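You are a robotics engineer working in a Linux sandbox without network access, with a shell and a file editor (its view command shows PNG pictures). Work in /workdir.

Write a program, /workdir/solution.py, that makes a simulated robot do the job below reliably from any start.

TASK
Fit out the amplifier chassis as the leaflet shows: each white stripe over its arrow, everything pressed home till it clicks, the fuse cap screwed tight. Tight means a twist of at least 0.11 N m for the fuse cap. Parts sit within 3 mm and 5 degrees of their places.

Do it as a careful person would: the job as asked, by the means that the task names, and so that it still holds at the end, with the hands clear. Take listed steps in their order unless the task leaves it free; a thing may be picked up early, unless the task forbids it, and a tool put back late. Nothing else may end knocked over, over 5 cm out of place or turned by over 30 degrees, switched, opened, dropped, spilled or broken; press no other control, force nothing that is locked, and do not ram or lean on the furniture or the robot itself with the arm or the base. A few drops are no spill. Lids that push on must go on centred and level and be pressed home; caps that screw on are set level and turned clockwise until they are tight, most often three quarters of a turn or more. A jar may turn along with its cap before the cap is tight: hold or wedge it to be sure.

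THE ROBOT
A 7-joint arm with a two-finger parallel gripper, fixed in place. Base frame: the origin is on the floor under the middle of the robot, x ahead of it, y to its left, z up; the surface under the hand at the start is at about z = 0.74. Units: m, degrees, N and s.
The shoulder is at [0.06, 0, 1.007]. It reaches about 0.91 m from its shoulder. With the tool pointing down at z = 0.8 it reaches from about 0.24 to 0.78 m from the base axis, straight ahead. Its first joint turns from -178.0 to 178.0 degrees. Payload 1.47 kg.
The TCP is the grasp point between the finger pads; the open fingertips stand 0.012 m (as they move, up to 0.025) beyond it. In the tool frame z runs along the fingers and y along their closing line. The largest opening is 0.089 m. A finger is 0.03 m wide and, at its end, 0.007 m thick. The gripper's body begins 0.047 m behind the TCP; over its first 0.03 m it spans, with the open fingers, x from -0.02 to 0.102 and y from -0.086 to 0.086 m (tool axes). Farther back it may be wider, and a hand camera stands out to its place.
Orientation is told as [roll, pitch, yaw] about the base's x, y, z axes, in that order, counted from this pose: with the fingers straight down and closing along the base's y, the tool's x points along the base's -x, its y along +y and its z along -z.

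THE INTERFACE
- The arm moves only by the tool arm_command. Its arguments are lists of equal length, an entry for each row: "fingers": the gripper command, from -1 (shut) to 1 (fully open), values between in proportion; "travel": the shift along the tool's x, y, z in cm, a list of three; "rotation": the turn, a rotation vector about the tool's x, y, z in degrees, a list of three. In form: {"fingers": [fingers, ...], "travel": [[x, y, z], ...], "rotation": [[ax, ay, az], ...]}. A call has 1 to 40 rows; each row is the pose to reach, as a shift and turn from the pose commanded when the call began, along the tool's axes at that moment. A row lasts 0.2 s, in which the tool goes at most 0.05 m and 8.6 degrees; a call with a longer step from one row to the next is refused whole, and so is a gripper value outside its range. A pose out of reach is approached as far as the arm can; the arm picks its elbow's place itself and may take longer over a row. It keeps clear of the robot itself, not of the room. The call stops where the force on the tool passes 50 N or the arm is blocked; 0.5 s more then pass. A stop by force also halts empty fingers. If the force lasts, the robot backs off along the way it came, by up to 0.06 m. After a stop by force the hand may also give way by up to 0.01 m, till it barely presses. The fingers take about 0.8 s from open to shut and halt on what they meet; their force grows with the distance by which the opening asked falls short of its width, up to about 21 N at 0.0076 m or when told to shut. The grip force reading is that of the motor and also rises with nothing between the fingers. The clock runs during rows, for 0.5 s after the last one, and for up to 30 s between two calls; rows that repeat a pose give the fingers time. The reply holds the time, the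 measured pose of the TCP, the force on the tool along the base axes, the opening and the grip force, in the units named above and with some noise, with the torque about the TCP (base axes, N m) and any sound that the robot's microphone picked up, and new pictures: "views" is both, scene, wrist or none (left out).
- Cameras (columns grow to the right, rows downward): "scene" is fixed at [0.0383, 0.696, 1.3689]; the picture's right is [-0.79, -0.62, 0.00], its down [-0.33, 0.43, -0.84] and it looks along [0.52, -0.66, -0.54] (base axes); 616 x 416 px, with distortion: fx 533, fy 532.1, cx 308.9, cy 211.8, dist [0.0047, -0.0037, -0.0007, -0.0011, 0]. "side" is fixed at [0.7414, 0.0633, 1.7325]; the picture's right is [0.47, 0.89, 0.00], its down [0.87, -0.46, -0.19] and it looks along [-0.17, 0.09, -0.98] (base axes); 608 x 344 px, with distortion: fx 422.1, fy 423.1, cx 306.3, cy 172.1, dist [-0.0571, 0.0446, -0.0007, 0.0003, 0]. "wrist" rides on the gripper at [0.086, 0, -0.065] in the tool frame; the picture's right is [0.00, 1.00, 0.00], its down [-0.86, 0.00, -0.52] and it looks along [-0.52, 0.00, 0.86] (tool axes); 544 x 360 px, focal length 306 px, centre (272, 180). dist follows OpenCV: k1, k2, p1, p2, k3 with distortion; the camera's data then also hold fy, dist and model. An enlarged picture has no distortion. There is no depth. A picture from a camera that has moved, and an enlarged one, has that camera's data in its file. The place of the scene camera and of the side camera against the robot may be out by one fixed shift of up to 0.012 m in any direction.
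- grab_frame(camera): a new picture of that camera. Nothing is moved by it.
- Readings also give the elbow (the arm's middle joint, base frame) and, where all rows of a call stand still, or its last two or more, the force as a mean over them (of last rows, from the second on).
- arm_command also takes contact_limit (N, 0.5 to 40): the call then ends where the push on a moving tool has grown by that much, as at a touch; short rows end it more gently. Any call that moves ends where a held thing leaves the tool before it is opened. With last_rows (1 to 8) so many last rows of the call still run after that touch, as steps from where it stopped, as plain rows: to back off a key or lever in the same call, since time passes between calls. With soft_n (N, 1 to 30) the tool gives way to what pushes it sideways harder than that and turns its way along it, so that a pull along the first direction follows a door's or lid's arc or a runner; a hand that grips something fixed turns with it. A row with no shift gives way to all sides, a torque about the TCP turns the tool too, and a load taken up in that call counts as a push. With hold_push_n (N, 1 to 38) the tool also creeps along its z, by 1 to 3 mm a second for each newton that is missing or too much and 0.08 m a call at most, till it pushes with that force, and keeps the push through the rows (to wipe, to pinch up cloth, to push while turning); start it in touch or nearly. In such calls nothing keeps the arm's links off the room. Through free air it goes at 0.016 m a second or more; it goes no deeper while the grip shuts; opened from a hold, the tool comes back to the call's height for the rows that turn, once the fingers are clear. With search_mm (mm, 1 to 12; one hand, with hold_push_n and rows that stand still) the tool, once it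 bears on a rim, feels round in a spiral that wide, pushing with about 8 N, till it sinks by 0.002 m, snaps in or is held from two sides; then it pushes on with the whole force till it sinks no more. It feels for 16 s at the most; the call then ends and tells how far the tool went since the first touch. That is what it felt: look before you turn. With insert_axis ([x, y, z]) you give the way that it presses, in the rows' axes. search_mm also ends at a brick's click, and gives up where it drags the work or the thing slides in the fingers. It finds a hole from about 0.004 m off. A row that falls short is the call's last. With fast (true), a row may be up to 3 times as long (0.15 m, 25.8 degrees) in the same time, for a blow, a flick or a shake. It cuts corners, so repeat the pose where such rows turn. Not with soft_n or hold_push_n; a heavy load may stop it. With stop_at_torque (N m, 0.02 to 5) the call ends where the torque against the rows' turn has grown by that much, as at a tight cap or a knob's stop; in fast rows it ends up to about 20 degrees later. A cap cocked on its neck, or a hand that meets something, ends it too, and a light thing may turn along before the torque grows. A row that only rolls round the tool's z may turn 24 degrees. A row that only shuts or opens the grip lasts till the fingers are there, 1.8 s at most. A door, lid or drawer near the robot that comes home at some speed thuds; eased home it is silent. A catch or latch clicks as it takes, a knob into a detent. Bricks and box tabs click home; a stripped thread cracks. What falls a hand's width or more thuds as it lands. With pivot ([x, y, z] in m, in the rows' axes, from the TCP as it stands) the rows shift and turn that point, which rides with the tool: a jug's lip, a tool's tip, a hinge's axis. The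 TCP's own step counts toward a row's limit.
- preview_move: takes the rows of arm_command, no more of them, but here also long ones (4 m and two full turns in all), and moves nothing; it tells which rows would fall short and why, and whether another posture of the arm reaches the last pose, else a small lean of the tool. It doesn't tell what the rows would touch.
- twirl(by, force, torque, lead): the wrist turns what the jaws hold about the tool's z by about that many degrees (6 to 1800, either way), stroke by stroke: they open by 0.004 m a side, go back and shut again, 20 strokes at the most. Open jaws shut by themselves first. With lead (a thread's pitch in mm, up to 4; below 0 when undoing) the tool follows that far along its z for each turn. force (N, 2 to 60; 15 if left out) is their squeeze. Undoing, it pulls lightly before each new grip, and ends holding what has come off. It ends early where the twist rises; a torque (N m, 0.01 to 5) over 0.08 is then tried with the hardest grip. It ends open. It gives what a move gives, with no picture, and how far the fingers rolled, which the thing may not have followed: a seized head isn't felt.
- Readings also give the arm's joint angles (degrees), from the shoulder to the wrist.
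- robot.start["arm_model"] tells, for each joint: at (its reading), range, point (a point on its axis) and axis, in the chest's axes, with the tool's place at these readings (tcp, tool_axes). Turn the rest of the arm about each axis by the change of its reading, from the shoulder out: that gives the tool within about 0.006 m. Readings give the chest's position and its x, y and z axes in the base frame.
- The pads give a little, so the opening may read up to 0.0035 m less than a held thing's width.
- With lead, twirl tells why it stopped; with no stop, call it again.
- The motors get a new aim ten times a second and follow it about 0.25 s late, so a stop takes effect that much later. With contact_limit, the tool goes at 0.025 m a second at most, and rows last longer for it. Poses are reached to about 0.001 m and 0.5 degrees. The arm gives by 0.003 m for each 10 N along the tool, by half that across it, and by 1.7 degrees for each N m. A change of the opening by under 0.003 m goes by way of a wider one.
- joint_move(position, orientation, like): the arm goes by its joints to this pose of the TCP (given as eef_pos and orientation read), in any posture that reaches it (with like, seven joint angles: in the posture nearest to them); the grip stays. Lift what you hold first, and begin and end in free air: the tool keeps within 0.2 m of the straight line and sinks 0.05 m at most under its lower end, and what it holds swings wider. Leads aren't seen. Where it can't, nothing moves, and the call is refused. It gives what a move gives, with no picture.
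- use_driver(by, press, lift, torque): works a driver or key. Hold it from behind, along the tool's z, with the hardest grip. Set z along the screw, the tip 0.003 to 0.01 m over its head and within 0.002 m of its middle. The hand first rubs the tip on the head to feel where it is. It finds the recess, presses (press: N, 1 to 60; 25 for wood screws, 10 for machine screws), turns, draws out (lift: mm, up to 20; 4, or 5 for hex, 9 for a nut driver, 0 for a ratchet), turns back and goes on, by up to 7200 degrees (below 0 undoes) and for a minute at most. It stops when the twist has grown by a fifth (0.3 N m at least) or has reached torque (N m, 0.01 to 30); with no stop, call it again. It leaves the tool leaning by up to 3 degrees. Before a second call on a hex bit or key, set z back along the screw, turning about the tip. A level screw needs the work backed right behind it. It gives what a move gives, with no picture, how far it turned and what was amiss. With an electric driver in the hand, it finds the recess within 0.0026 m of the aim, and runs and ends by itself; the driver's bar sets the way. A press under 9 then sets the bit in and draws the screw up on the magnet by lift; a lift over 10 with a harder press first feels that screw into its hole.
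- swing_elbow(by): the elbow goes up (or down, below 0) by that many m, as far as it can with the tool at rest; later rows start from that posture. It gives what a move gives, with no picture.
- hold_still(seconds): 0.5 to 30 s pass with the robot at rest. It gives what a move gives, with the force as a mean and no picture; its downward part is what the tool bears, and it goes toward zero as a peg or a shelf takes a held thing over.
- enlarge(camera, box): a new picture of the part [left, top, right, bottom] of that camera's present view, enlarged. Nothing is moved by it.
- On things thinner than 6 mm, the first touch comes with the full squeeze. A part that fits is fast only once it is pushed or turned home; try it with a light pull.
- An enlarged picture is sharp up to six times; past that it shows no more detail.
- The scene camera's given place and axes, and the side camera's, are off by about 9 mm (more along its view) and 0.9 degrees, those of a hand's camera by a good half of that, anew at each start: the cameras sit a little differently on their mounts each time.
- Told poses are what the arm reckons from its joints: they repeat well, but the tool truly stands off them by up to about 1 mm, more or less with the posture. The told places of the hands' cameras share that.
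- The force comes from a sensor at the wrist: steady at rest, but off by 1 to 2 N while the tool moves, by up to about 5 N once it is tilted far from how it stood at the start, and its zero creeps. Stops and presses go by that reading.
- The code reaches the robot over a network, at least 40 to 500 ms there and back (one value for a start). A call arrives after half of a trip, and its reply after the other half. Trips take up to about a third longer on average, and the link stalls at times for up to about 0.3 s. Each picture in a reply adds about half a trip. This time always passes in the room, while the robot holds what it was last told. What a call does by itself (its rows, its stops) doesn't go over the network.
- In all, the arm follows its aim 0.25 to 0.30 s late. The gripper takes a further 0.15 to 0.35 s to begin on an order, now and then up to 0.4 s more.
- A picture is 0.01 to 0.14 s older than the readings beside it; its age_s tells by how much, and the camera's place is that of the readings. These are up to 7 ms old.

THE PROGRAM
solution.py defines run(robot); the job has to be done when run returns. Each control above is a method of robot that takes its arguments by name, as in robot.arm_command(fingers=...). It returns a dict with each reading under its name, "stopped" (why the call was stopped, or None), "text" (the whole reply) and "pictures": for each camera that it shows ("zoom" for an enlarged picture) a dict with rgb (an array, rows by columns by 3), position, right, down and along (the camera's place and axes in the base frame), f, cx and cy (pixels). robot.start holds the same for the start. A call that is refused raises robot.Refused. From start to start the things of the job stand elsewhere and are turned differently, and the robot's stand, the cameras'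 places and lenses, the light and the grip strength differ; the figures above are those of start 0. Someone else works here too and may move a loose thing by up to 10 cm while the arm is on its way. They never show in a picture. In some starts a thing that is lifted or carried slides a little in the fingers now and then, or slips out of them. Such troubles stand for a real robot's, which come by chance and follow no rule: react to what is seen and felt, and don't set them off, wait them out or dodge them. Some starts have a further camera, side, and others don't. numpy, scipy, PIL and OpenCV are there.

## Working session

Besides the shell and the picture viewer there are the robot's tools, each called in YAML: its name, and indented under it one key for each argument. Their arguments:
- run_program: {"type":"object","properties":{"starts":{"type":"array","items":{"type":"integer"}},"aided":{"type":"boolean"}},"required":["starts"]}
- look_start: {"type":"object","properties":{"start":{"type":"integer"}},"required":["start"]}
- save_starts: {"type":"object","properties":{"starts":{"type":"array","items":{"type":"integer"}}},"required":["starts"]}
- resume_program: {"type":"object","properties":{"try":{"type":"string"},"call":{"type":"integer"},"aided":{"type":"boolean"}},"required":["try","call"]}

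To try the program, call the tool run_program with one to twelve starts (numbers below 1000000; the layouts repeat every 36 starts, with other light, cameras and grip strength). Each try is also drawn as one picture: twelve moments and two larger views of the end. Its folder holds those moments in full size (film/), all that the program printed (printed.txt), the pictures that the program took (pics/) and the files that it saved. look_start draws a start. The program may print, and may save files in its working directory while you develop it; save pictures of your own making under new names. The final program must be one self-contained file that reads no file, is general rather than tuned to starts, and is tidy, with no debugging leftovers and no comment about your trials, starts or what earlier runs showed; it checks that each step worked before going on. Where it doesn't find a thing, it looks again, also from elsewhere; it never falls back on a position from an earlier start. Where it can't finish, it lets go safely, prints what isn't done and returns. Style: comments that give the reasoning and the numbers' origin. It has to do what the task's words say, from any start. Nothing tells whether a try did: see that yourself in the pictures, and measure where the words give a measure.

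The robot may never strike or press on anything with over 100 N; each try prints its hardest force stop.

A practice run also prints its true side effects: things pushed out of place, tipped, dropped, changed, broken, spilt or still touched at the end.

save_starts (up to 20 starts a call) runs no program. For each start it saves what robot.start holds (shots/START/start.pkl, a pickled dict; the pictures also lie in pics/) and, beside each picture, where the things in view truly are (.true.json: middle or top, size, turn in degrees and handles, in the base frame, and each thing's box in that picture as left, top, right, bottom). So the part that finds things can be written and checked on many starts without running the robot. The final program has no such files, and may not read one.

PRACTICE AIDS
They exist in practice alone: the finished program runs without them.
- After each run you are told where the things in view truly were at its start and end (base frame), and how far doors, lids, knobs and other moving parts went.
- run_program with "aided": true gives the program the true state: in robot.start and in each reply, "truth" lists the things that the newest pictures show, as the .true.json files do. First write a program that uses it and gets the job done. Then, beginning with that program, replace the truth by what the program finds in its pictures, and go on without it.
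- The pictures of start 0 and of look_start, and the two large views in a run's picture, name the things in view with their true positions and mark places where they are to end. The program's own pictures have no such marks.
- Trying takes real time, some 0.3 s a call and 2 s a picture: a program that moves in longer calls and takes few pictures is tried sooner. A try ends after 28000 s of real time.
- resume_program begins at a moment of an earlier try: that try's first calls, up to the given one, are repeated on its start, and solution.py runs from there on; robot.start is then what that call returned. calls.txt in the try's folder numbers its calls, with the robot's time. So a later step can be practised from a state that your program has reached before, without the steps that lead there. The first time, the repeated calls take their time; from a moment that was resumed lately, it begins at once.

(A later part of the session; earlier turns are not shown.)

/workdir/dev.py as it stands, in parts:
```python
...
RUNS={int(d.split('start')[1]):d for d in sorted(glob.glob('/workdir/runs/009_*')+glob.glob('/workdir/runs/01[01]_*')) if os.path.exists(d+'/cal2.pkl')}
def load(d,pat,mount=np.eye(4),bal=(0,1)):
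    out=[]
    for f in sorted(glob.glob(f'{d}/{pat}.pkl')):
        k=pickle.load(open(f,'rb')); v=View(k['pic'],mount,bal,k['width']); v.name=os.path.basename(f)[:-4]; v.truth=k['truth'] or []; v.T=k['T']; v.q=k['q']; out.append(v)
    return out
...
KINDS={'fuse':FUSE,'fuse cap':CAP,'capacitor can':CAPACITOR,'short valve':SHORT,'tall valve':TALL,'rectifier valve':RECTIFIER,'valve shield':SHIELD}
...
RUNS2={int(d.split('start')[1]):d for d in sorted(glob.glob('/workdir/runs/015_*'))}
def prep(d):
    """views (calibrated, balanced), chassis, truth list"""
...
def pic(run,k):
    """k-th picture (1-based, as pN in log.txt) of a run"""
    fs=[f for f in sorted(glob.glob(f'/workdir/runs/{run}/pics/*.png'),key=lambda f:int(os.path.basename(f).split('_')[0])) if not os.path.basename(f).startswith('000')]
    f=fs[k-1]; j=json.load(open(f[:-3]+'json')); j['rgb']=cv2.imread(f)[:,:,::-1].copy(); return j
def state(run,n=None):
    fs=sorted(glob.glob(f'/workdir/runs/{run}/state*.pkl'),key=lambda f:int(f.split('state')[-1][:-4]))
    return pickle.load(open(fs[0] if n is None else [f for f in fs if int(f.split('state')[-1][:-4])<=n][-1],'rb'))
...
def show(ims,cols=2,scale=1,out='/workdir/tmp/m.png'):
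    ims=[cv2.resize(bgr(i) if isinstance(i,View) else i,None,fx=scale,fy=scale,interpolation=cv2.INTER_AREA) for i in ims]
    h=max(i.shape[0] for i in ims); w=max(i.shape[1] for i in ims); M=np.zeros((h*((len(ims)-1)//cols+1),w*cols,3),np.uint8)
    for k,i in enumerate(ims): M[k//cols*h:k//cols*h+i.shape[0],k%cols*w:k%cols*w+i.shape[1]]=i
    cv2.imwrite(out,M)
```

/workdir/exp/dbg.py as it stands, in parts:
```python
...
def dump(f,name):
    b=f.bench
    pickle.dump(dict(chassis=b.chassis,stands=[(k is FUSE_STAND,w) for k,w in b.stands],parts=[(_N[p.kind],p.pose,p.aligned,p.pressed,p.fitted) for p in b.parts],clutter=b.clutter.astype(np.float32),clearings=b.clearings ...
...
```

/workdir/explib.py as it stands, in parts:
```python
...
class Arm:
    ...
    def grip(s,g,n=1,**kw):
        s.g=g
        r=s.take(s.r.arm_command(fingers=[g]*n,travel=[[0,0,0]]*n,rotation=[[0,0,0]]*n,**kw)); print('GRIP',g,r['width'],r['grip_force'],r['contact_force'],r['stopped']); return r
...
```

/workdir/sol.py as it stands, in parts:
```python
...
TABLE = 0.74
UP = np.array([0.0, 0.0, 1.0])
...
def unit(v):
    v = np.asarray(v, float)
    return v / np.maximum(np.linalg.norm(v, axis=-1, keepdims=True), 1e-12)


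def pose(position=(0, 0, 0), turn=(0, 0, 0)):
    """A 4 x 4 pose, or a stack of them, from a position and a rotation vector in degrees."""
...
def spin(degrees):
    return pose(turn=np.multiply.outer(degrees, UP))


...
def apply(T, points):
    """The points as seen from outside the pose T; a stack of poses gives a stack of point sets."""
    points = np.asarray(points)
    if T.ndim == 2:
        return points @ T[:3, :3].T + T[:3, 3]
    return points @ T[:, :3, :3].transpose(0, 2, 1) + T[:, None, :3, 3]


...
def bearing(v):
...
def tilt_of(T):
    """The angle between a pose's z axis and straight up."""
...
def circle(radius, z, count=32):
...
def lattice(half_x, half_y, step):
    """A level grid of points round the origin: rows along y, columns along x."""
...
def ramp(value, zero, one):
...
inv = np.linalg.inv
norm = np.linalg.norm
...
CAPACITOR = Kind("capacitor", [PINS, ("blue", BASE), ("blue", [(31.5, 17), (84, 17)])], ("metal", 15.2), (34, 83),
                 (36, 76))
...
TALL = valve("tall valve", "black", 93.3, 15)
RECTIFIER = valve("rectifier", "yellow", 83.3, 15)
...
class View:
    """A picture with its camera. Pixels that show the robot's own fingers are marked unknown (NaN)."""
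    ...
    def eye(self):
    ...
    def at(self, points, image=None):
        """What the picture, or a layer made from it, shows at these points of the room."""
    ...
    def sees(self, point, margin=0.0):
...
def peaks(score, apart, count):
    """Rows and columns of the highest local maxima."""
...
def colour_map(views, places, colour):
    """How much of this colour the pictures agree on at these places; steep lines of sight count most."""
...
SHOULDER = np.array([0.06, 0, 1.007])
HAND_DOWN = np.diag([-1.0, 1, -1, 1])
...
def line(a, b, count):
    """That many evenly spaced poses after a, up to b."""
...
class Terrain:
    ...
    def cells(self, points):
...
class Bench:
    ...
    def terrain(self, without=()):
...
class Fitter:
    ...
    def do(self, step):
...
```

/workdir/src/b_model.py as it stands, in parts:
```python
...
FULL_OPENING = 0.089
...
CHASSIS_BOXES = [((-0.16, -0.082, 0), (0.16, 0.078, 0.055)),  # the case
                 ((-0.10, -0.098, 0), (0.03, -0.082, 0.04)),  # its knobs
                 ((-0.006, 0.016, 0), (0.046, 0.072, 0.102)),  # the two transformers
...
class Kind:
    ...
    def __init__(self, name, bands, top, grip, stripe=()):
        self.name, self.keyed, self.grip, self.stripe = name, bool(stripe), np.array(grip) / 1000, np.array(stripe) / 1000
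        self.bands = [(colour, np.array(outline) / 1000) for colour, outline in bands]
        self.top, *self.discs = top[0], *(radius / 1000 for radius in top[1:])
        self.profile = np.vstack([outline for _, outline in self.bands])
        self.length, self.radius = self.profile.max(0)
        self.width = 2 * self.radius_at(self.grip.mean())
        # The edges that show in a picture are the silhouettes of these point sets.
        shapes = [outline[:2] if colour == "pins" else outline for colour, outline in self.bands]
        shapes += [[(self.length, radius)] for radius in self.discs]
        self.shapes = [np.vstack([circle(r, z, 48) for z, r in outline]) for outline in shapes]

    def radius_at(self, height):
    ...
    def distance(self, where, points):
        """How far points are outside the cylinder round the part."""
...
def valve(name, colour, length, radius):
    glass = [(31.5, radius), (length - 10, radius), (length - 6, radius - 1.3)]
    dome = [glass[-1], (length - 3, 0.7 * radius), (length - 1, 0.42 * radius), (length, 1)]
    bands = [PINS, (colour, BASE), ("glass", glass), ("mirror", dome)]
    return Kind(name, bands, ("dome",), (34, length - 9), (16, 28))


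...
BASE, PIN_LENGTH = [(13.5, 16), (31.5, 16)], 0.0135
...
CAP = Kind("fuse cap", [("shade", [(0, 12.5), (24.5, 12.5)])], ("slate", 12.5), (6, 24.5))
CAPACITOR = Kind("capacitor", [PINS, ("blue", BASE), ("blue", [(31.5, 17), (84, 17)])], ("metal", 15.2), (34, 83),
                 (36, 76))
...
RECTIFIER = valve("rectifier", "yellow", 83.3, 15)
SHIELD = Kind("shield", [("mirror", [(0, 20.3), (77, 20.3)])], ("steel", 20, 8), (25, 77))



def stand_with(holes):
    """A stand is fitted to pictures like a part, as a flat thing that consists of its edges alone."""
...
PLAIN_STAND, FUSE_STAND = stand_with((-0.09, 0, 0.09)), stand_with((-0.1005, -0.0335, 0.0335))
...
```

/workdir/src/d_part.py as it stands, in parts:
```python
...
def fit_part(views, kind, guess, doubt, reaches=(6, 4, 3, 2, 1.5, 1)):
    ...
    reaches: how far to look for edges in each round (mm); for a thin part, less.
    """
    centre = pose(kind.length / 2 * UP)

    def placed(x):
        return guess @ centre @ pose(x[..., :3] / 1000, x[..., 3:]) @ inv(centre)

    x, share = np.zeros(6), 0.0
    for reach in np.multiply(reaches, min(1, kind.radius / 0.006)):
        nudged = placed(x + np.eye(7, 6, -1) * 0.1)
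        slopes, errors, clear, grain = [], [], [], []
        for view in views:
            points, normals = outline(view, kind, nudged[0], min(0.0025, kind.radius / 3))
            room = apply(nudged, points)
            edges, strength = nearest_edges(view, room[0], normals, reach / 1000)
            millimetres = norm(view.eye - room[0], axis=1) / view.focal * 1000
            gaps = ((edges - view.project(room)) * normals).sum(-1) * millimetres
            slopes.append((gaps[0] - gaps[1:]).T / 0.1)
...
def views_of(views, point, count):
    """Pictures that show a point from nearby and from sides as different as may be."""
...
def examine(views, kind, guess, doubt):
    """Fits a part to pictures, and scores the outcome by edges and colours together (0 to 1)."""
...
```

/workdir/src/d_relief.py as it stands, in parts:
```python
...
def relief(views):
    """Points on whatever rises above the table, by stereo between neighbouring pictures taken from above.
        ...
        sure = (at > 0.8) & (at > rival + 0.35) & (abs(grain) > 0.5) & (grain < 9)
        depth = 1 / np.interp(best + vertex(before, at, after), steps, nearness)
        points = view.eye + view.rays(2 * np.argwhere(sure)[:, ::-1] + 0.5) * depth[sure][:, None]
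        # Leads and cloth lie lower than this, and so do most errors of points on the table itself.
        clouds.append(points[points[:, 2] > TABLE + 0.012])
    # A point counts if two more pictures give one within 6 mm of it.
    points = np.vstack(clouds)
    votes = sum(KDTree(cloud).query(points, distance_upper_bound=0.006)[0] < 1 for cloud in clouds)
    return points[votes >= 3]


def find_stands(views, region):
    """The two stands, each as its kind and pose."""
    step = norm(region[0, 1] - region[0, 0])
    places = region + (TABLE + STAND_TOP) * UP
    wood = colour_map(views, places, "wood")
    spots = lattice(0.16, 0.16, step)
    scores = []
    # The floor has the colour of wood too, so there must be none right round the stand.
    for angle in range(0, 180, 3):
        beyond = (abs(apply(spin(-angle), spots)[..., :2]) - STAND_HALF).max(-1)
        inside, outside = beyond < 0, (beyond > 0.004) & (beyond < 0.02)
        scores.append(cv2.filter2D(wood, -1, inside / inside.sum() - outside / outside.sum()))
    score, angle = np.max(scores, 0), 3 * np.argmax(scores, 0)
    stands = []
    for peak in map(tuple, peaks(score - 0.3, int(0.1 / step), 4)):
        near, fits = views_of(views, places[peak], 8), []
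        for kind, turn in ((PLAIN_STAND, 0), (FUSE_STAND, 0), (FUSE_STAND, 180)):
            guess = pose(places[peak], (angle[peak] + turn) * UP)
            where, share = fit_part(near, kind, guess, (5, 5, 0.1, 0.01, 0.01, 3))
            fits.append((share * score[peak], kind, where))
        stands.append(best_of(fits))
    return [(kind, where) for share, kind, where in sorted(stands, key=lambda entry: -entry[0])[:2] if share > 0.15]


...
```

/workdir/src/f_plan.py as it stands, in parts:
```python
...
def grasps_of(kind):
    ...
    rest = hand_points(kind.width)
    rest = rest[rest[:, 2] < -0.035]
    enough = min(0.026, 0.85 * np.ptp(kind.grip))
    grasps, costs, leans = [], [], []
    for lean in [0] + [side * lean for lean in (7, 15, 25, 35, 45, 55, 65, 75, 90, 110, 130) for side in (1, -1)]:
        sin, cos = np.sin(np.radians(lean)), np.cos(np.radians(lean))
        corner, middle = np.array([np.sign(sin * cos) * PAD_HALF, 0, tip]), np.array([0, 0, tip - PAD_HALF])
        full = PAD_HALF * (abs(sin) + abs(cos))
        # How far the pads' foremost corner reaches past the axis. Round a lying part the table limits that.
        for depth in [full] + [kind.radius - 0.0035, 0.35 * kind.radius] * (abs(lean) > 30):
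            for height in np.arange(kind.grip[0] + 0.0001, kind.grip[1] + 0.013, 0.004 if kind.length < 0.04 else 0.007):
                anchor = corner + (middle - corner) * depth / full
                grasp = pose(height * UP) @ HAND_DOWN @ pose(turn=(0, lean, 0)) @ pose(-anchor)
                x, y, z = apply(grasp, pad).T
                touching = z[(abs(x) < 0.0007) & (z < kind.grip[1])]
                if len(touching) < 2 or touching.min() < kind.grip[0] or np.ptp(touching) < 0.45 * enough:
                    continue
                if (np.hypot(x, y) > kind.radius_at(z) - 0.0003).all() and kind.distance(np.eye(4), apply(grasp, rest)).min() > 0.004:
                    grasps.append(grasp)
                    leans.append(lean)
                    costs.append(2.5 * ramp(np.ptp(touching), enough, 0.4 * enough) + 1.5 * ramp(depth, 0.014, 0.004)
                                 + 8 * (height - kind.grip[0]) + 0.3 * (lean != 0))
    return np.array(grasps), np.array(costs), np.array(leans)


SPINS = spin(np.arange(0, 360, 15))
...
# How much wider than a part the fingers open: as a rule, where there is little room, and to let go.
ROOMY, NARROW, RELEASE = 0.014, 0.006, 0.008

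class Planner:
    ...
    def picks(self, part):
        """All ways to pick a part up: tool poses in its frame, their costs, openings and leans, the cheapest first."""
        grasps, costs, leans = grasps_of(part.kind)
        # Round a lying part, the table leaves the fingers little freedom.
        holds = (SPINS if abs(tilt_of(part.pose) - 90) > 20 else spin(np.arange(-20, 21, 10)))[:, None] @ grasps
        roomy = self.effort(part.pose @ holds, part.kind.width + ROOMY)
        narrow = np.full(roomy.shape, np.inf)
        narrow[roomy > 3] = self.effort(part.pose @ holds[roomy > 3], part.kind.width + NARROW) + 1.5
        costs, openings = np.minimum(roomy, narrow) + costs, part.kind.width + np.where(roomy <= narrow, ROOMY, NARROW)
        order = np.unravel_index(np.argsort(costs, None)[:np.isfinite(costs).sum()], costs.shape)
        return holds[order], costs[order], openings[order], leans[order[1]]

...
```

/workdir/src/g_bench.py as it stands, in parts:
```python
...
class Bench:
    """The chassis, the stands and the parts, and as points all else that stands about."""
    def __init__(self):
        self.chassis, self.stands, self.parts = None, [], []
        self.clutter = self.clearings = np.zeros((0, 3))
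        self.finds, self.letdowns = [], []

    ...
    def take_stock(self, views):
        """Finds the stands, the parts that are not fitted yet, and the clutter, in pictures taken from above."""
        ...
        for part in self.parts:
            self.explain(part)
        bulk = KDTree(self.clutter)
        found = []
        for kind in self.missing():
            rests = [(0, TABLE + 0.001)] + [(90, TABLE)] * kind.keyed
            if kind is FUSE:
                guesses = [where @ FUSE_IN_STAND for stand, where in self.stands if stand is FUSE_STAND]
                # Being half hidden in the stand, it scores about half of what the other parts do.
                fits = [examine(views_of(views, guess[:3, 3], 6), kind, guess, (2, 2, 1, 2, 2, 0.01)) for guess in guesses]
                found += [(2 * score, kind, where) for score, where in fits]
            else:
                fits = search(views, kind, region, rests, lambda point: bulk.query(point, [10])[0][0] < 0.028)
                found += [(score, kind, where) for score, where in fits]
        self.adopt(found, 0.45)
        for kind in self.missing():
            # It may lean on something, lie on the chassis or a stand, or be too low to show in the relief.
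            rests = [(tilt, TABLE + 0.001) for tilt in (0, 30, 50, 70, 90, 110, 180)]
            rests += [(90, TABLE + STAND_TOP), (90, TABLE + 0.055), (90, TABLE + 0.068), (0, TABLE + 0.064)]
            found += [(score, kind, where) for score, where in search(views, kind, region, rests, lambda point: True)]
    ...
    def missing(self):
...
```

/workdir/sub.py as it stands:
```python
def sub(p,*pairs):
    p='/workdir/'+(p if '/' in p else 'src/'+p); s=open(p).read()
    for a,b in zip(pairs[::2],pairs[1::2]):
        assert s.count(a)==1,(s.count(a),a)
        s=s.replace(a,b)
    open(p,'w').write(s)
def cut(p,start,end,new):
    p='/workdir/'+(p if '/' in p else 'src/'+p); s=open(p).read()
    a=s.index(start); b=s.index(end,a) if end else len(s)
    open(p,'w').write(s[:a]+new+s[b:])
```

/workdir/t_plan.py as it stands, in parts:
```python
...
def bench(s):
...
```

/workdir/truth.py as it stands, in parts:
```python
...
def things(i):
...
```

```bash
cd /workdir && grep -v 'probe\|stripe\|swing' runs/018_start2/log.txt | cut -c1-200 | sed -n '18,80p'; ls runs/018_start2 runs/018_start2/film
```

```text
  87  197 p36 sight [ 0.3 -0.6  0. ] 
  96  215 p38 locate fuse cap sc 0.81 err[-0.8  1.3 -2.6] tilt 0.0/0 aligned [620. -52. 823.]
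  96  215 p38 home True [ 0.1  0.2 -1.8] turn 75.0
 101  228 p39 approach share 0.69 [-0.3 -0.1 -0. ] err[-1.1  1.2 -2.6] tilt 0.0/0 open 14 miss [ 0.3  0.3 -0.5] [ -5.8  25.6   0.6 104.4  -0.4  49.9 -83.7]
 102  270 p39    twirl ['fingers rolled: 720.0', 'strokes: 5'] [15.3, 28.2, -23.4, 103.5, 13.1, 51.5, 87.7]
 103  306 p39    twirl ['fingers rolled: 349.0', 'strokes: 5', 'stopped: the twist at the wrist rose to the torque asked for'] [3.8, 26.3, -10.0, 104.2, 5.0, 49.9, 28.0]
 104  308 p39 [418 67] == step capacitor
 108  319 p41 locate capacitor sc 0.80 0.36 err[-0.3  1.5  0.8] tilt 91.1/90 dir -0.4  [ 612. -494.  758.]
 108  319 p41 plan 12.0 pick 0.8 lean 110 mat [702. 158. 757.]
 113  331 p42 approach share 0.67 [-0.3 -1.  -0. ] err[-0.6  0.5  0.8] tilt 91.1/90 dir -0.4 open 14 miss [-0.2 -0.4  0.5] [-26.2  71.  -30.4  47.2  14.5  55.7  52.5]
 115  335 p42 picked w 34.6
 116  338 p42    arm_command ['stopped in row 9: the held thing left the tool; the commanded pose is now the measured one'] [-2.1, 47.4, -35.8, 64.6, 11.2, 59.0, 59.8]
 116  338 p42 !! go the capacitor slipped out of the fingers
 159  401 p63 [565 115] stock [('capaci', 93), ('rectif', 89), ('short ', 0), ('shield', 0), ('tall v', 89), ('tall v', 90), ('short ', 29)] missing [] 2
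 163  442 p65 locate capacitor sc 0.75 0.33 err[0.2 0.9 0.5] tilt 90.7/90 dir -0.4  [ 664. -502.  757.]
 163  442 p65 plan 12.6 pick 1.1 lean 130 mat [512. 134. 757.]
 168  454 p66 approach share 0.78 [-0.5  0.4  0. ] err[-0.3  1.3  0.5] tilt 90.7/90 dir -0.4 open 14 miss [-0.2 -0.1  0.5] [-25.2  66.9 -20.8  61.6 -19.   24.9  59.9]
 170  458 p66 picked w 33.8
 173  466 p67 grip share 0.84 foot [-0.1  0.   0.2] [ 0.   0.1 -0. ] err[-0.7 -0.8  1.2] tilt 90.1/89 dir -1.1
 174  466 p68 sight [0. 0. 0.] 
 183  483 p70 locate capacitor sc 0.64 0.27 err[-1.5  1.3  0.1] tilt 89.7/90 dir 0.2  [555. 139. 757.]
 183  483 p70 plan 7.7 pick 1.8 lean 75 hole [ 458. -397.  744.]
 187  494 p71 approach share 0.59 [ 0.4 -0.4 -0. ] err[-1.1  0.9  0.1] tilt 89.7/90 dir 0.2 open 14 miss [-0.2  0.1  0.5] [-14.7  39.7  31.6  98.7 -11.7  62.1   3.7]
 189  498 p71 picked w 33.8
 190  501 p71    arm_command ['stopped in row 12: the held thing left the tool; the commanded pose is now the measured one'] [-74.7, 40.3, 42.1, 90.0, 20.0, 82.0, -81.5]
 190  501 p71 !! go the capacitor slipped out of the fingers
 240  574 p92 [751 149] stock [('rectif', 89), ('short ', 1), ('shield', 0), ('capaci', 89), ('tall v', 90), ('tall v', 89), ('short ', 0)] missing [] 2
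 244  608 p94 locate capacitor sc 0.79 0.30 err[-0.8  1.2 -2.1] tilt 90.4/90 dir 0.5  [511.  34. 773.]
 244  608 p94 plan 5.0 pick 1.2 lean 45 hole [618.  38. 744.]
 249  621 p95 approach share 0.39 [-0.1 -0.5  0. ] err[-0.9  0.8 -2.1] tilt 90.4/90 dir 0.5 open 14 miss [ 0.1 -0.   0.2] [-10.1  48.9  37.3  89.8 -44.6  97.6 -12. ]
 251  626 p95 picked w 34.6
 254  634 p96 grip share 0.48 foot [-0.2  0.  -0.8] [-0.   0.4  0. ] err[ 2.2  0.4 -0.3] tilt 0.4/0
 255  634 p97 sight [ 0.3 -0.1  0. ] 0.60
 266  665 p99 plan 0.2 pick 0.2 lean 0 socket [ 625. -118.  800.]
 270  680 p100 approach share 0.62 [ 0.2  0.3 -0. ] err[-0.3  1.  -0.5] tilt 0.0/0 open 14 miss [ 0.   0.1 -0.1] [-16.2  30.3  22.6 106.1 -15.6  46.9 -39.8]
 272  684 p100 picked w 34.6
 275  687 p102 sight [-0.4 -0.3  0. ] 
 285  716 p104 home True [-0.2  0.5 -1.1] turn 0.5
 285  716 p104 [846 158] == step short valve
 292  737 p107 plan 0.4 pick 0.4 lean 0 socket [540. -57. 800.]
 298  754 p108 approach share 0.63 [ 0.3  0.4 -0. ] err[ 0.   0.7 -0.4] tilt 0.0/0 open 14 miss [ 0.2 -0.3  0.1] [ -5.4   1.9  30.6 146.   -1.7  32.4 -24.9]
 300  758 p108 picked w 28.8
 303  762 p110 sight [-0.3 -0.2  0. ] 
 313  787 p112 home True [-0.1  0.3 -1.4] turn -0.5
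 313  787 p112 [903 164] == step short valve
 322  813 p116 plan 0.4 pick 0.4 lean 0 socket [ 545. -122.  800.]
 326  825 p117 approach share 0.72 [ 0.7 -0.6 -0. ] err[-0.7 -0.2 -0.4] tilt 0.0/0 open 14 miss [0.1 0.1 0.1] [-74.   17.8  34.2 127.8 -16.   38.5  39. ]
 328  829 p117 picked w 28.1
 331  832 p119 sight [ 0.1 -0.1  0. ] 
 340  854 p121 home True [ 0.1  0.3 -1.7] turn -0.3
 340  854 p121 [961 171] == step shield
 344  865 p123 locate shield sc 0.65 err[-0.5  0.5 -0.5] tilt 0.0/0 aligned [ 330. -306.  778.]
 344  865 p123 plan 1.6 pick 0.8 lean 25 socket [540. -57. 798.]
 348  878 p124 approach share 0.47 [ 0.3 -0.2 -0. ] err[-0.2  0.3 -0.5] tilt 0.0/0 open 14 miss [-0.4 -0.2 -0.2] [-90.8   3.7  48.2 147.  -56.1  30.2 111.6]
 350  882 p124 picked w 39.2
 353  890 p125 grip share 0.54 foot [ 0.1 -0.1 -0.2] [ 0.  -0.3 -0. ] err[ 0.1  0.6 -0.8] tilt 0.3/0
 354  890 p126 sight [0. 0. 0.] 
 363  914 p128 locate shield sc 0.37 err[-0.6  1.3 -1.1] tilt 0.0/0 aligned [540. -57. 836.]
 363  914 p128 home True [ 0.  -0.  -0.6] turn -15.0
 363  914 p128 [1020 177] == step tall valve
 367  924 p130 locate tall valve sc 0.75 0.26 err[-0.3  1.3 -0.2] tilt 90.7/91 dir -0.4  [ 415. -166.  756.]
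 367  924 p130 plan 5.9 pick 1.7 lean 55 hole [ 458. -397.  744.]
 372  937 p131 approach share 0.79 [ 0.3 -1.1 -0. ] err[-0.   0.2 -0.2] tilt 90.7/91 dir -0.4 open 14 miss [-0.1 -0.4  0. ] [-47.9  24.3   8.7 122.2  24.9  61.8  31. ]
runs/018_start2:
calls.txt
film
film.png
log.txt
pics
printed.txt
solution.py
state104.pkl
state285.pkl
state313.pkl
state340.pkl
state363.pkl
state406.pkl
state51.pkl
state73.pkl

runs/018_start2/film:
00_0s.png
01_24s.png
02_58s.png
03_89s.png
04_157s.png
05_199s.png
06_343s.png
07_436s.png
08_543s.png
09_675s.png
10_936s.png
11_1048s.png
```

```bash
cd /workdir && cat truth.py && ./px <<'E'
from dev import *
for s in range(36):
    try: T=truth.things(s)
    except Exception as e: print(s,'none'); continue
    o=''
    n=0
    for t in T:
        if t['name'] in KINDS and 'centre' in t:
            n+=1
            c=np.array(t['centre']); r=norm((c-SHOULDER)[:2])
            if r>.72:
                o+=' | %s r%.3f t%d'%(t['name'][:9],r,t.get('tilt',0))+(' ax%.0f'%abs((t['yaw']+90-bearing(c-SHOULDER)+90)%180-90) if t.get('tilt',0)>45 else '')
    print(s,n,o)
E
```

```text
import json,pickle,os
def things(i):
    T={}
    for c in ['scene','wrist','side']:
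        f=f'/workdir/shots/{i}/pics/000_{c}.true.json'
        if not os.path.exists(f): continue
        for x in json.load(open(f))['things']:
            T[(x['name'],tuple(x.get('centre',x.get('top',[0,0,0]))))]=x
    return [T[k] for k in sorted(T)]
def start(i): return pickle.load(open(f'/workdir/shots/{i}/start.pkl','rb'))
0 9  | tall valv r0.759 t91 ax41
1 9 
2 9  | capacitor r0.741 t90 ax52
3 9 
4 9  | tall valv r0.842 t91 ax86
5 9 
6 9  | tall valv r0.826 t91 ax39
7 8 
8 9  | tall valv r0.770 t91 ax85
9 8  | tall valv r0.759 t91 ax55
10 9 
11 9  | tall valv r0.822 t91 ax43
12 9 
13 9 
14 9 
15 9 
16 9  | short val r0.842 t0
17 8 
18 9  | tall valv r0.776 t91 ax62
19 9 
20 9  | capacitor r0.733 t90 ax27 | tall valv r0.726 t91 ax76
21 9 
22 9  | capacitor r0.753 t90 ax4 | tall valv r0.787 t91 ax73
23 9  | tall valv r0.817 t91 ax84
24 9 
25 9  | capacitor r0.867 t90 ax82 | fuse cap r0.810 t0 | tall valv r0.794 t91 ax24
26 9  | short val r0.759 t0
27 8 
28 9  | capacitor r0.782 t90 ax20 | tall valv r0.760 t91 ax61
29 8  | capacitor r0.750 t90 ax43
30 9  | capacitor r0.747 t90 ax64 | short val r0.792 t0
31 9  | tall valv r0.837 t91 ax62
32 9 
33 9  | tall valv r0.774 t91 ax35
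34 9 
35 9  | capacitor r0.757 t90 ax19
```

```bash
cd /workdir && time python t_plan.py 16 26 29 30 32 35 2>&1 | grep -v -- '->socket [0-3]\.[0-9](pick [0-9.]* lean [-0-9]*)$' | cut -c1-170
```

```text
16:
  fuse   t 0 r0.56 ->holder 2.1(pick 1.5 lean -45)
  fuse c t 0 r0.48 ->thread 0.9(pick 0.7 lean 0)
  rectif t91 r0.61 ->hole 15.1(pick 10.7 lean 55 N) ->socket 0.4(pick 0.2 lean 0) 28s
26:
  fuse   t 0 r0.44 ->holder 1.4(pick 1.4 lean 7)
  fuse c t 0 r0.36 ->thread 0.3(pick 0.1 lean 0)
  rectif t89 r0.42 ->mat 15.9(pick 4.7 lean 110) ->hole 5.5(pick 1.1 lean 55) ->socket 0.4(pick 0.2 lean 0) 31s
29:
  fuse   t 0 r0.37 ->holder 1.4(pick 1.4 lean 7)
  fuse c t 0 r0.32 ->thread 0.5(pick 0.3 lean 0)
  capaci t90 r0.75 NONE(0 picks)
  tall v t90 r0.41 NONE(0 picks)
  rectif t89 r0.42 ->hole 15.6(pick 10.3 lean 75 N) ->socket 0.4(pick 0.2 lean 0) 20s
30:
  fuse   t 0 r0.32 ->holder 1.4(pick 1.4 lean -7)
  fuse c t 0 r0.40 ->thread 0.5(pick 0.3 lean 0)
  rectif t90 r0.41 NONE(0 picks) 25s
32:
  fuse   t 0 r0.42 ->holder 1.4(pick 1.4 lean 7)
  fuse c t 0 r0.43 ->thread 0.5(pick 0.3 lean 0)
  rectif t92 r0.54 ->hole 5.8(pick 1.4 lean 55) ->socket 0.4(pick 0.2 lean 0) 28s
35:
  fuse   t 0 r0.35 ->holder 1.4(pick 1.4 lean -7)
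  fuse c t 0 r0.64 ->thread 0.5(pick 0.3 lean 0)
  capaci t91 r0.76 NONE(0 picks)
  rectif t89 r0.45 ->hole 9.3(pick 4.5 lean 65) ->socket 0.4(pick 0.2 lean 0) 23s
real	1m19.901s
user	2m31.816s
sys	0m0.495s
```

```bash
cd /workdir && cat > t_map.py <<'E'
from t_plan import *
def tmap(b,centre,half=0.17,scale=2,extra=None):
    t=b.terrain(); H=t.layers[...,0]
    g=lattice(half,half,0.002/scale)[::-1,::-1].transpose(1,0,2)+np.r_[centre[:2],0]   # x up, y left
    h=H[t.cells(g)]-TABLE
    im=cv2.applyColorMap(np.clip(h/0.12*255,0,255).astype(np.uint8),cv2.COLORMAP_TURBO)
    def px(p): return (int((centre[1]-p[1]+half)/0.002*scale),int((centre[0]-p[0]+half)/0.002*scale))
    for p in b.parts:
        cv2.putText(im,p.kind.name[:4],px(p.middle),0,.4,(255,255,255),1); cv2.circle(im,px(p.pose[:3,3]),2,(255,255,255),-1)
    cv2.arrowedLine(im,(30,30),tuple((30-25*unit((SHOULDER-centre)[:2])[::-1]).astype(int).tolist()),(255,255,255),1)
    if extra is not None:
        for q in extra: cv2.circle(im,px(q),0,(255,255,255),-1)
    return im
E
./px <<'E'
from t_map import *
ims=[]
for s,kind,k in ((16,RECTIFIER,0),(29,CAPACITOR,0),(29,TALL,0),(29,RECTIFIER,0),(30,RECTIFIER,0),(35,CAPACITOR,0)):
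    f,T=bench(s); p=min([p for p in f.bench.parts if p.kind is kind],key=lambda p:norm(p.middle-SHOULDER))
    im=tmap(f.bench,p.middle); cv2.putText(im,'%d %s'%(s,kind.name),(70,15),0,.5,(255,255,255)); ims.append(im)
show(ims,3)
E
```

```text
(no output)
```

View /workdir/tmp/m.png

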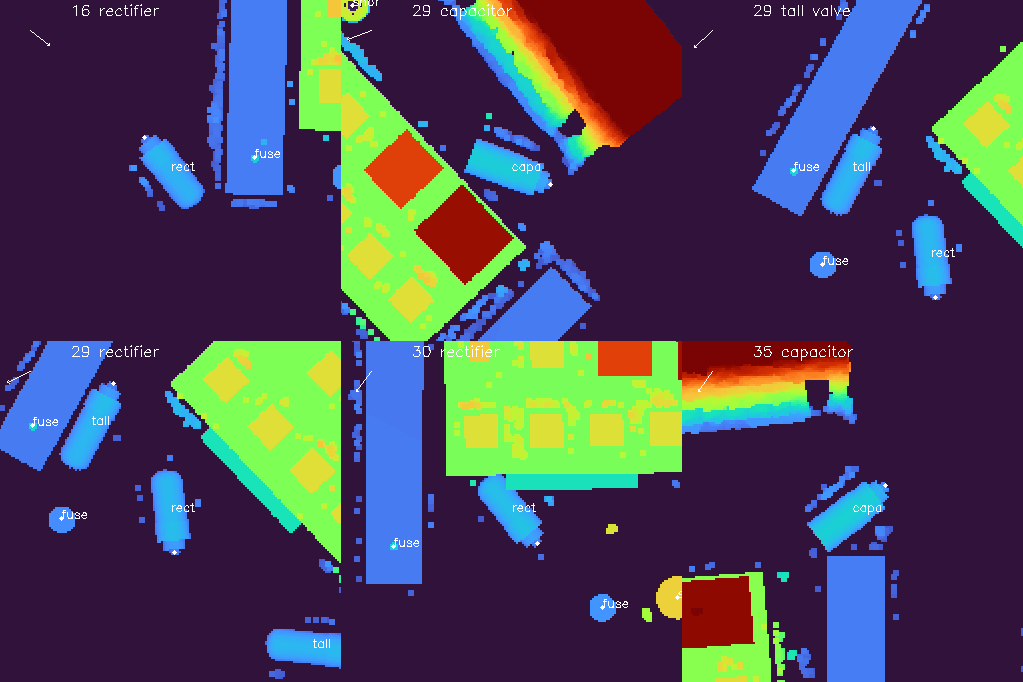

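```bash
cd /workdir && ./px <<'E'
from dev import *
ims=[]
for s in (30,35):
    V,ch,T=prep(RUNS2[s])
    c=apply(ch,np.array([-0.03,-0.09,0.03]))
    vs=sorted([v for v in V if v.sees(c,0.08)],key=lambda v:abs(apply(inv(ch),v.eye)[1]+0.12)+0.3*abs(apply(inv(ch),v.eye)[0]+.03))
    for v in vs[:1]+[min([v for v in V if v.sees(c,0.07)],key=lambda v:apply(inv(ch),v.eye)[1])]:
        g=lattice(0.18,0.035,0.0004)[::-1]+(0,-0.085,0.028)
        im=(255*(np.nan_to_num(v.at(apply(ch,g)))[:,:,::-1]/255)**.6).astype(np.uint8).copy()
        for x in np.arange(-.16,.17,.02): cv2.line(im,(int((x+.18)/.0004),165),(int((x+.18)/.0004),175),(0,255,255)); cv2.putText(im,'%d'%round(x*1000),(int((x+.18)/.0004)-12,162),0,.35,(0,255,255))
        for y in (-.08,-.09,-.1): cv2.line(im,(0,int((-.05-y)/.0004)),(25,int((-.05-y)/.0004)),(0,255,255))
        ims.append(im); print(apply(inv(ch),v.eye))
show(ims,1)
E
```

```text
[-0.1029 -0.1302  0.4223]
[ 0.0122 -0.2615  0.4212]
[-0.0543 -0.0948  0.426 ]
[ 0.0231 -0.1394  0.4257]
```

View /workdir/tmp/m.png

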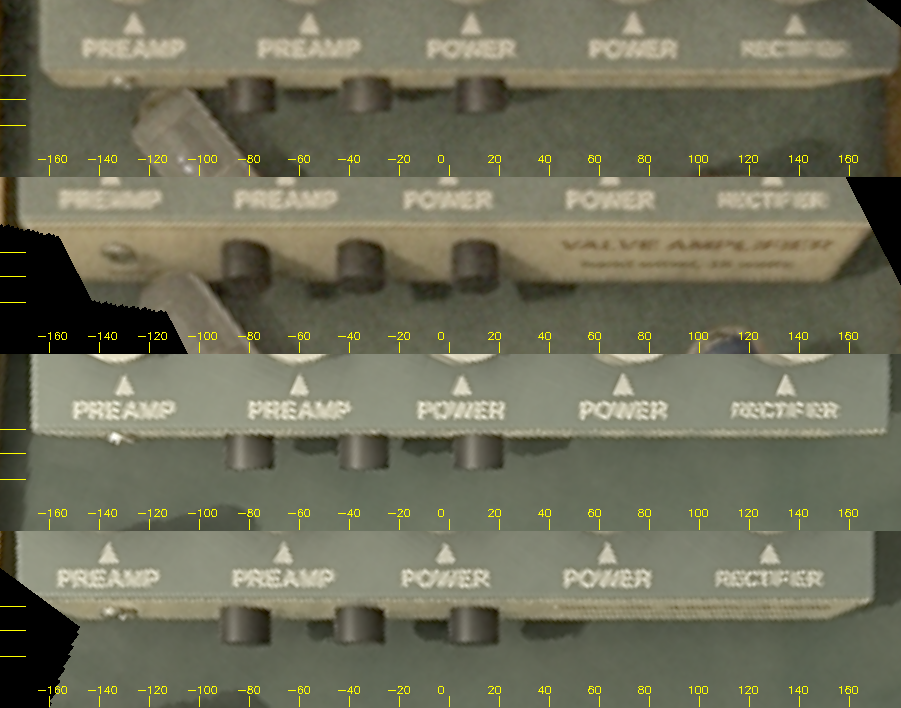

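```bash
cd /workdir && ./px <<'E'
from t_map import *
ims=[]
for s,kind in ((16,RECTIFIER),(29,CAPACITOR),(35,CAPACITOR)):
    V,ch,T=prep(RUNS2[s])
    for thr in (0.5,0.3):
        f,T=bench(s); b=f.bench; p=min([p for p in b.parts if p.kind is kind],key=lambda p:norm(p.middle-SHOULDER))
        m=colour_map(V,b.clutter,'mat'); n=len(m); b.clutter=b.clutter[m<thr]; print(s,thr,n,len(b.clutter))
        im=tmap(b,p.middle,0.34,1); ims.append(im)
show(ims[::2]+ims[1::2],3)
E
```

```text
16 0.5 55544 48938
16 0.3 55544 47586
29 0.5 45607 39217
29 0.3 45607 38294
35 0.5 57111 50586
35 0.3 57111 49240
```

View /workdir/tmp/m.png

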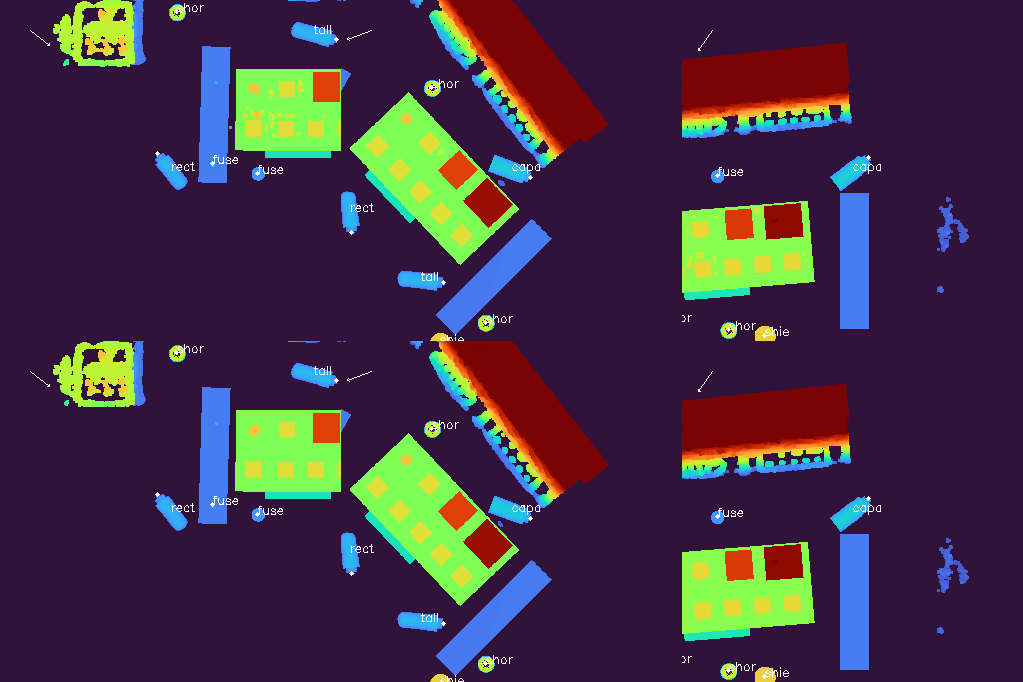

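```bash
cd /workdir && ./px <<'E'
from sub import *
sub('d_relief.py','''    return points[votes >= 3]
''','''    points = points[votes >= 3]
    # Stereo puts a halo round things. A point at which the pictures show the bare mat is part of that.
    return points[colour_map(views, points, "mat") < 0.3]
''')
sub('d_relief.py','''    for peak in map(tuple, peaks(score - 0.3, int(0.1 / step), 4)):
''','''    for peak in map(tuple, peaks(score - 0.3, int(0.1 / step), 4)):
''')
sub('d_part.py','''    for reach in np.multiply(reaches, min(1, kind.radius / 0.006)):
''','''    for reach in np.multiply(reaches, min(1, kind.radius / 0.006)) if views else ():
''')
sub('b_model.py','((-0.10, -0.098, 0), (0.03, -0.082, 0.04))','((-0.092, -0.097, 0), (0.023, -0.082, 0.04))')
sub('g_bench.py','''                # Being half hidden in the stand, it scores about half of what the other parts do.
                fits = [examine(views_of(views, guess[:3, 3], 6), kind, guess, (2, 2, 1, 2, 2, 0.01)) for guess in guesses]
                found += [(2 * score, kind, where) for score, where in fits]
''','''                # It hardly shows from the survey's height, so its hole is given the benefit of the doubt, once.
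                found += [(0.5, kind, guess) for guess in guesses]
''')
sub('g_bench.py','self.finds, self.letdowns = [], []','self.letdowns = []')
E
cat > t_bench.py <<'E'
from dev import *
ALL={s:d for s,d in RUNS.items() if s<36}; ALL.update(RUNS2)
def views(s):
    if s in (0,1,2,3,5,7):
        run='018_start%d'%s; st=state(run)
        return [View(pic(run,k),st['mount'],st['balance'],FULL_OPENING) for k in range(1,22)],st['chassis'],truth.things(s)
    return prep(ALL[s])
def one(s):
    V,ch,T=views(s); t0=time.time(); f='tmp/relf%d.pkl'%s
    if not os.path.exists(f): pickle.dump(relief(V),open(f,'wb'))
    P=pickle.load(open(f,'rb'))
    sol.relief=lambda v:P
    b=Bench(); b.chassis=ch; b.take_stock(V); out='%d'%s
    name={v:k for k,v in KINDS.items()}
    for p in b.parts:
        G=[t for t in T if t['name']==name[p.kind] and 'centre' in t]
        if not G: out+=' ?'+p.kind.name; continue
        g=min(G,key=lambda g:norm(p.middle-g['centre'])); e=norm(p.middle-g['centre'])*1e3; dt=tilt_of(p.pose)-g.get('tilt',0)
        if e>4 or abs(dt)>5: out+=' %s %.0f/%.0f'%(p.kind.name[:6],e,dt)
    pickle.dump((ch,[(k is FUSE_STAND,w) for k,w in b.stands],[(name[p.kind],p.pose) for p in b.parts],b.clutter,b.clearings,T),open('tmp/bench%d.pkl'%s,'wb'))
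    return out+' miss %s st%d clear %d %.0fs'%([k.name for k in b.missing()],len(b.stands),len(b.clearings),time.time()-t0)
if __name__=='__main__':
    cv2.setNumThreads(1)
    from multiprocessing import Pool
    with Pool(2) as p:
        for o in p.imap(one,[int(a) for a in sys.argv[1:]] or sorted(ALL)): print(o,flush=True)
E
(OMP_NUM_THREADS=1 OPENBLAS_NUM_THREADS=1 python t_bench.py > tmp/bench.out 2>&1 &) ; sleep 5; grep -h 'grip share' runs/018_*/log.txt | awk '{print}' | sed 's/.*err/err/' | tr '\n' ';' | tr -s ' ' | cut -c1-3500
```

```text
err[0.9 0.8 0.5] tilt 0.2/1;err[-0.8 1. -0.3] tilt 0.2/0;err[-0.9 1.4 -0.1] tilt 0.1/0 stripe 0.5;err[ 0.3 -0.9 -0.3] tilt 0.1/0 stripe 0.2;err[-0.7 0.2 0.7] tilt 0.1/0;err[-0.2 0.5 -0.2] tilt 0.2/0 stripe 0.1;err[-0.1 -0.1 -0.9] tilt 0.4/0;err[-0.5 0.4 0.5] tilt 0.0/0;err[0.3 0.1 0. ] tilt 0.3/0 stripe -0.1;err[-0.8 -0.6 0.9] tilt 0.1/1;err[ 0.2 0.4 -0.5] tilt 0.3/0 stripe -0.1;err[-0.4 0.3 0.6] tilt 90.0/92 dir 0.9;err[-0.2 0.5 1.2] tilt 0.2/1;err[ 0. 0.4 -0.5] tilt 0.2/0;err[-0.8 -0.4 -0.3] tilt 0.1/0 stripe -0.1;err[0.9 0.6 0.6] tilt 0.2/1;err[-0.5 1.7 -0.3] tilt 0.1/0;err[ 0.1 0.7 -0. ] tilt 0.2/0 stripe 1.1;err[1. 0.2 0.1] tilt 0.1/1 stripe -0.1;err[ 0.5 -0.9 0.2] tilt 0.3/1 stripe -1.0;err[-0.6 1.2 -0. ] tilt 0.1/0;err[-0.4 1. -0.4] tilt 0.4/1;err[ 0.1 -0.3 -0.6] tilt 0.3/0;err[-0. 0.3 0.1] tilt 0.3/1;err[0.8 2.6 0.3] tilt 0.3/0 stripe -0.5;err[-0.2 1.5 2.2] tilt 0.2/1;err[-0.4 -0.8 0.1] tilt 0.4/0 stripe -0.0;err[-0. -0.3 2.6] tilt 0.1/2;err[ 1.7 -0.5 0.5] tilt 0.3/0;err[ 0.9 -0.3 -0.5] tilt 0.2/0 stripe -1.1;err[ 0.2 1.1 -0.6] tilt 0.2/1;err[-0.2 0.1 -0.5] tilt 0.1/0;err[-0.7 -0.8 1.2] tilt 90.1/89 dir -1.1;err[ 2.2 0.4 -0.3] tilt 0.4/0;err[-0.2 0.7 -0.7] tilt 0.3/1 stripe -0.4;err[0.8 0.9 0. ] tilt 0.1/0 stripe -0.3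;err[-0.2 0.5 -0.4] tilt 0.2/1 stripe -0.0;err[ 0.1 0.6 -0.8] tilt 0.3/0;err[ 0.5 0.3 -0.1] tilt 0.2/0;err[ 0.9 -0.1 -0.5] tilt 0.2/0 stripe 0.7;err[-0.4 0.6 -0.4] tilt 0.4/1;err[ 0.5 0.2 -0.2] tilt 0.2/0;err[ 0.4 -1.8 0.3] tilt 0.1/1;err[ 0.1 -0.4 -0.4] tilt 0.1/1 stripe 0.1;err[-0.2 -0.1 0.2] tilt 0.2/1 stripe 0.1;err[ 0.1 -0.2 0.2] tilt 0.1/0 stripe 0.1;err[-0.7 0.6 -0.7] tilt 0.0/0;err[-0.6 -0.5 0.4] tilt 0.3/2;err[ 0.6 -0.4 -0.5] tilt 0.1/0 stripe 0.5;err[-0.7 -1.2 3. ] tilt 0.1/2;err[ 0.3 -0.2 -0.5] tilt 0.2/0 stripe 0.2;err[-0.3 -0.3 1. ] tilt 0.2/1;err[ 0.3 0. -0.2] tilt 0.1/0;err[-0.4 0. 0.3] tilt 0.2/0 stripe 0.5;
```

```bash
cd /workdir && ./px <<'E'
from sub import *
sub('b_model.py','''        self.length, self.radius = self.profile.max(0)
        self.width = 2 * self.radius_at(self.grip.mean())
''','''        self.length, self.radius = self.profile.max(0)
        self.width = 2 * self.radius
''')
sub('b_model.py','(34, length - 9), (16, 28))','(14, length - 9), (16, 28))','("metal", 15.2), (34, 83),','("metal", 15.2), (14, 83),')
sub('b_model.py','''("steel", 20, 8), (25, 77))



''','''("steel", 20, 8), (25, 77))


''')
cut('f_plan.py','''        # How far the pads' foremost''','''    return np.array(grasps), np.array(costs)''','''        # How far the pads' foremost corner reaches past the axis. Round a lying part the table limits that.
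        for depth in [full] + [0.8 * kind.radius, 0.35 * kind.radius] * (abs(lean) > 30):
            for height in np.arange(kind.grip[0] + 0.0001, kind.grip[1] + 0.013, 0.004 if kind.length < 0.04 else 0.0068):
                anchor = corner + (middle - corner) * depth / full
                grasp = pose(height * UP) @ HAND_DOWN @ pose(turn=(0, lean, 0)) @ pose(-anchor)
                x, _, z = apply(grasp, pad).T
                touching = z[(abs(x) < 0.0007) & (z < kind.grip[1])]
                if len(touching) < 2 or touching.min() < kind.grip[0] or np.ptp(touching) < 0.2 * enough:
                    continue
                # Pads that reach down to a base lie unevenly, across the step between it and the body.
                on_base = kind.keyed and z.min() < BASE[1][0] / 1000 + 0.001
                if kind.distance(np.eye(4), apply(grasp, rest)).min() > 0.004:
                    grasps.append(grasp)
                    leans.append(lean)
                    costs.append(4 * ramp(np.ptp(touching), enough, 0) + 1.5 * ramp(depth, 0.014, 0.004) + 2.5 * on_base
                                 + 8 * (height - kind.grip[0]) + 0.3 * (lean != 0))
''')
sub('f_plan.py','ROOMY, NARROW, RELEASE = 0.014, 0.006, 0.008','ROOMY, NARROW, RELEASE = 0.012, 0.005, 0.007')
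sub('f_plan.py','''        holds = (SPINS if abs(tilt_of(part.pose) - 90) > 20 else spin(np.arange(-20, 21, 10)))[:, None] @ grasps
''','''        lying = abs(tilt_of(part.pose) - 90) < 20
        holds = (spin(np.r_[-20:21:10, 160:201:10]) if lying else SPINS)[:, None] @ grasps
''')
E
grep -n "return np.array(grasps)" -B3 -A3 src/f_plan.py; cat sub.py; cat tmp/bench.out
```

```text
77-                    leans.append(lean)
78-                    costs.append(4 * ramp(np.ptp(touching), enough, 0) + 1.5 * ramp(depth, 0.014, 0.004) + 2.5 * on_base
79-                                 + 8 * (height - kind.grip[0]) + 0.3 * (lean != 0))
80:    return np.array(grasps), np.array(costs), np.array(leans)
81-
82-
83-SPINS = spin(np.arange(0, 360, 15))
def sub(p,*pairs):
    p='/workdir/'+(p if '/' in p else 'src/'+p); s=open(p).read()
    for a,b in zip(pairs[::2],pairs[1::2]):
        assert s.count(a)==1,(s.count(a),a)
        s=s.replace(a,b)
    open(p,'w').write(s)
def cut(p,start,end,new):
    p='/workdir/'+(p if '/' in p else 'src/'+p); s=open(p).read()
    a=s.index(start); b=s.index(end,a) if end else len(s)
    open(p,'w').write(s[:a]+new+s[b:])
0 miss [] st2 clear 3105 37s
1 miss [] st2 clear 2766 37s
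2 short  3/6 miss [] st2 clear 2224 55s
3 miss [] st2 clear 1333 34s
4 miss [] st2 clear 2241 28s
5 shield 4/1 fuse c 4/2 miss [] st2 clear 2697 26s
6 miss [] st2 clear 581 14s
```

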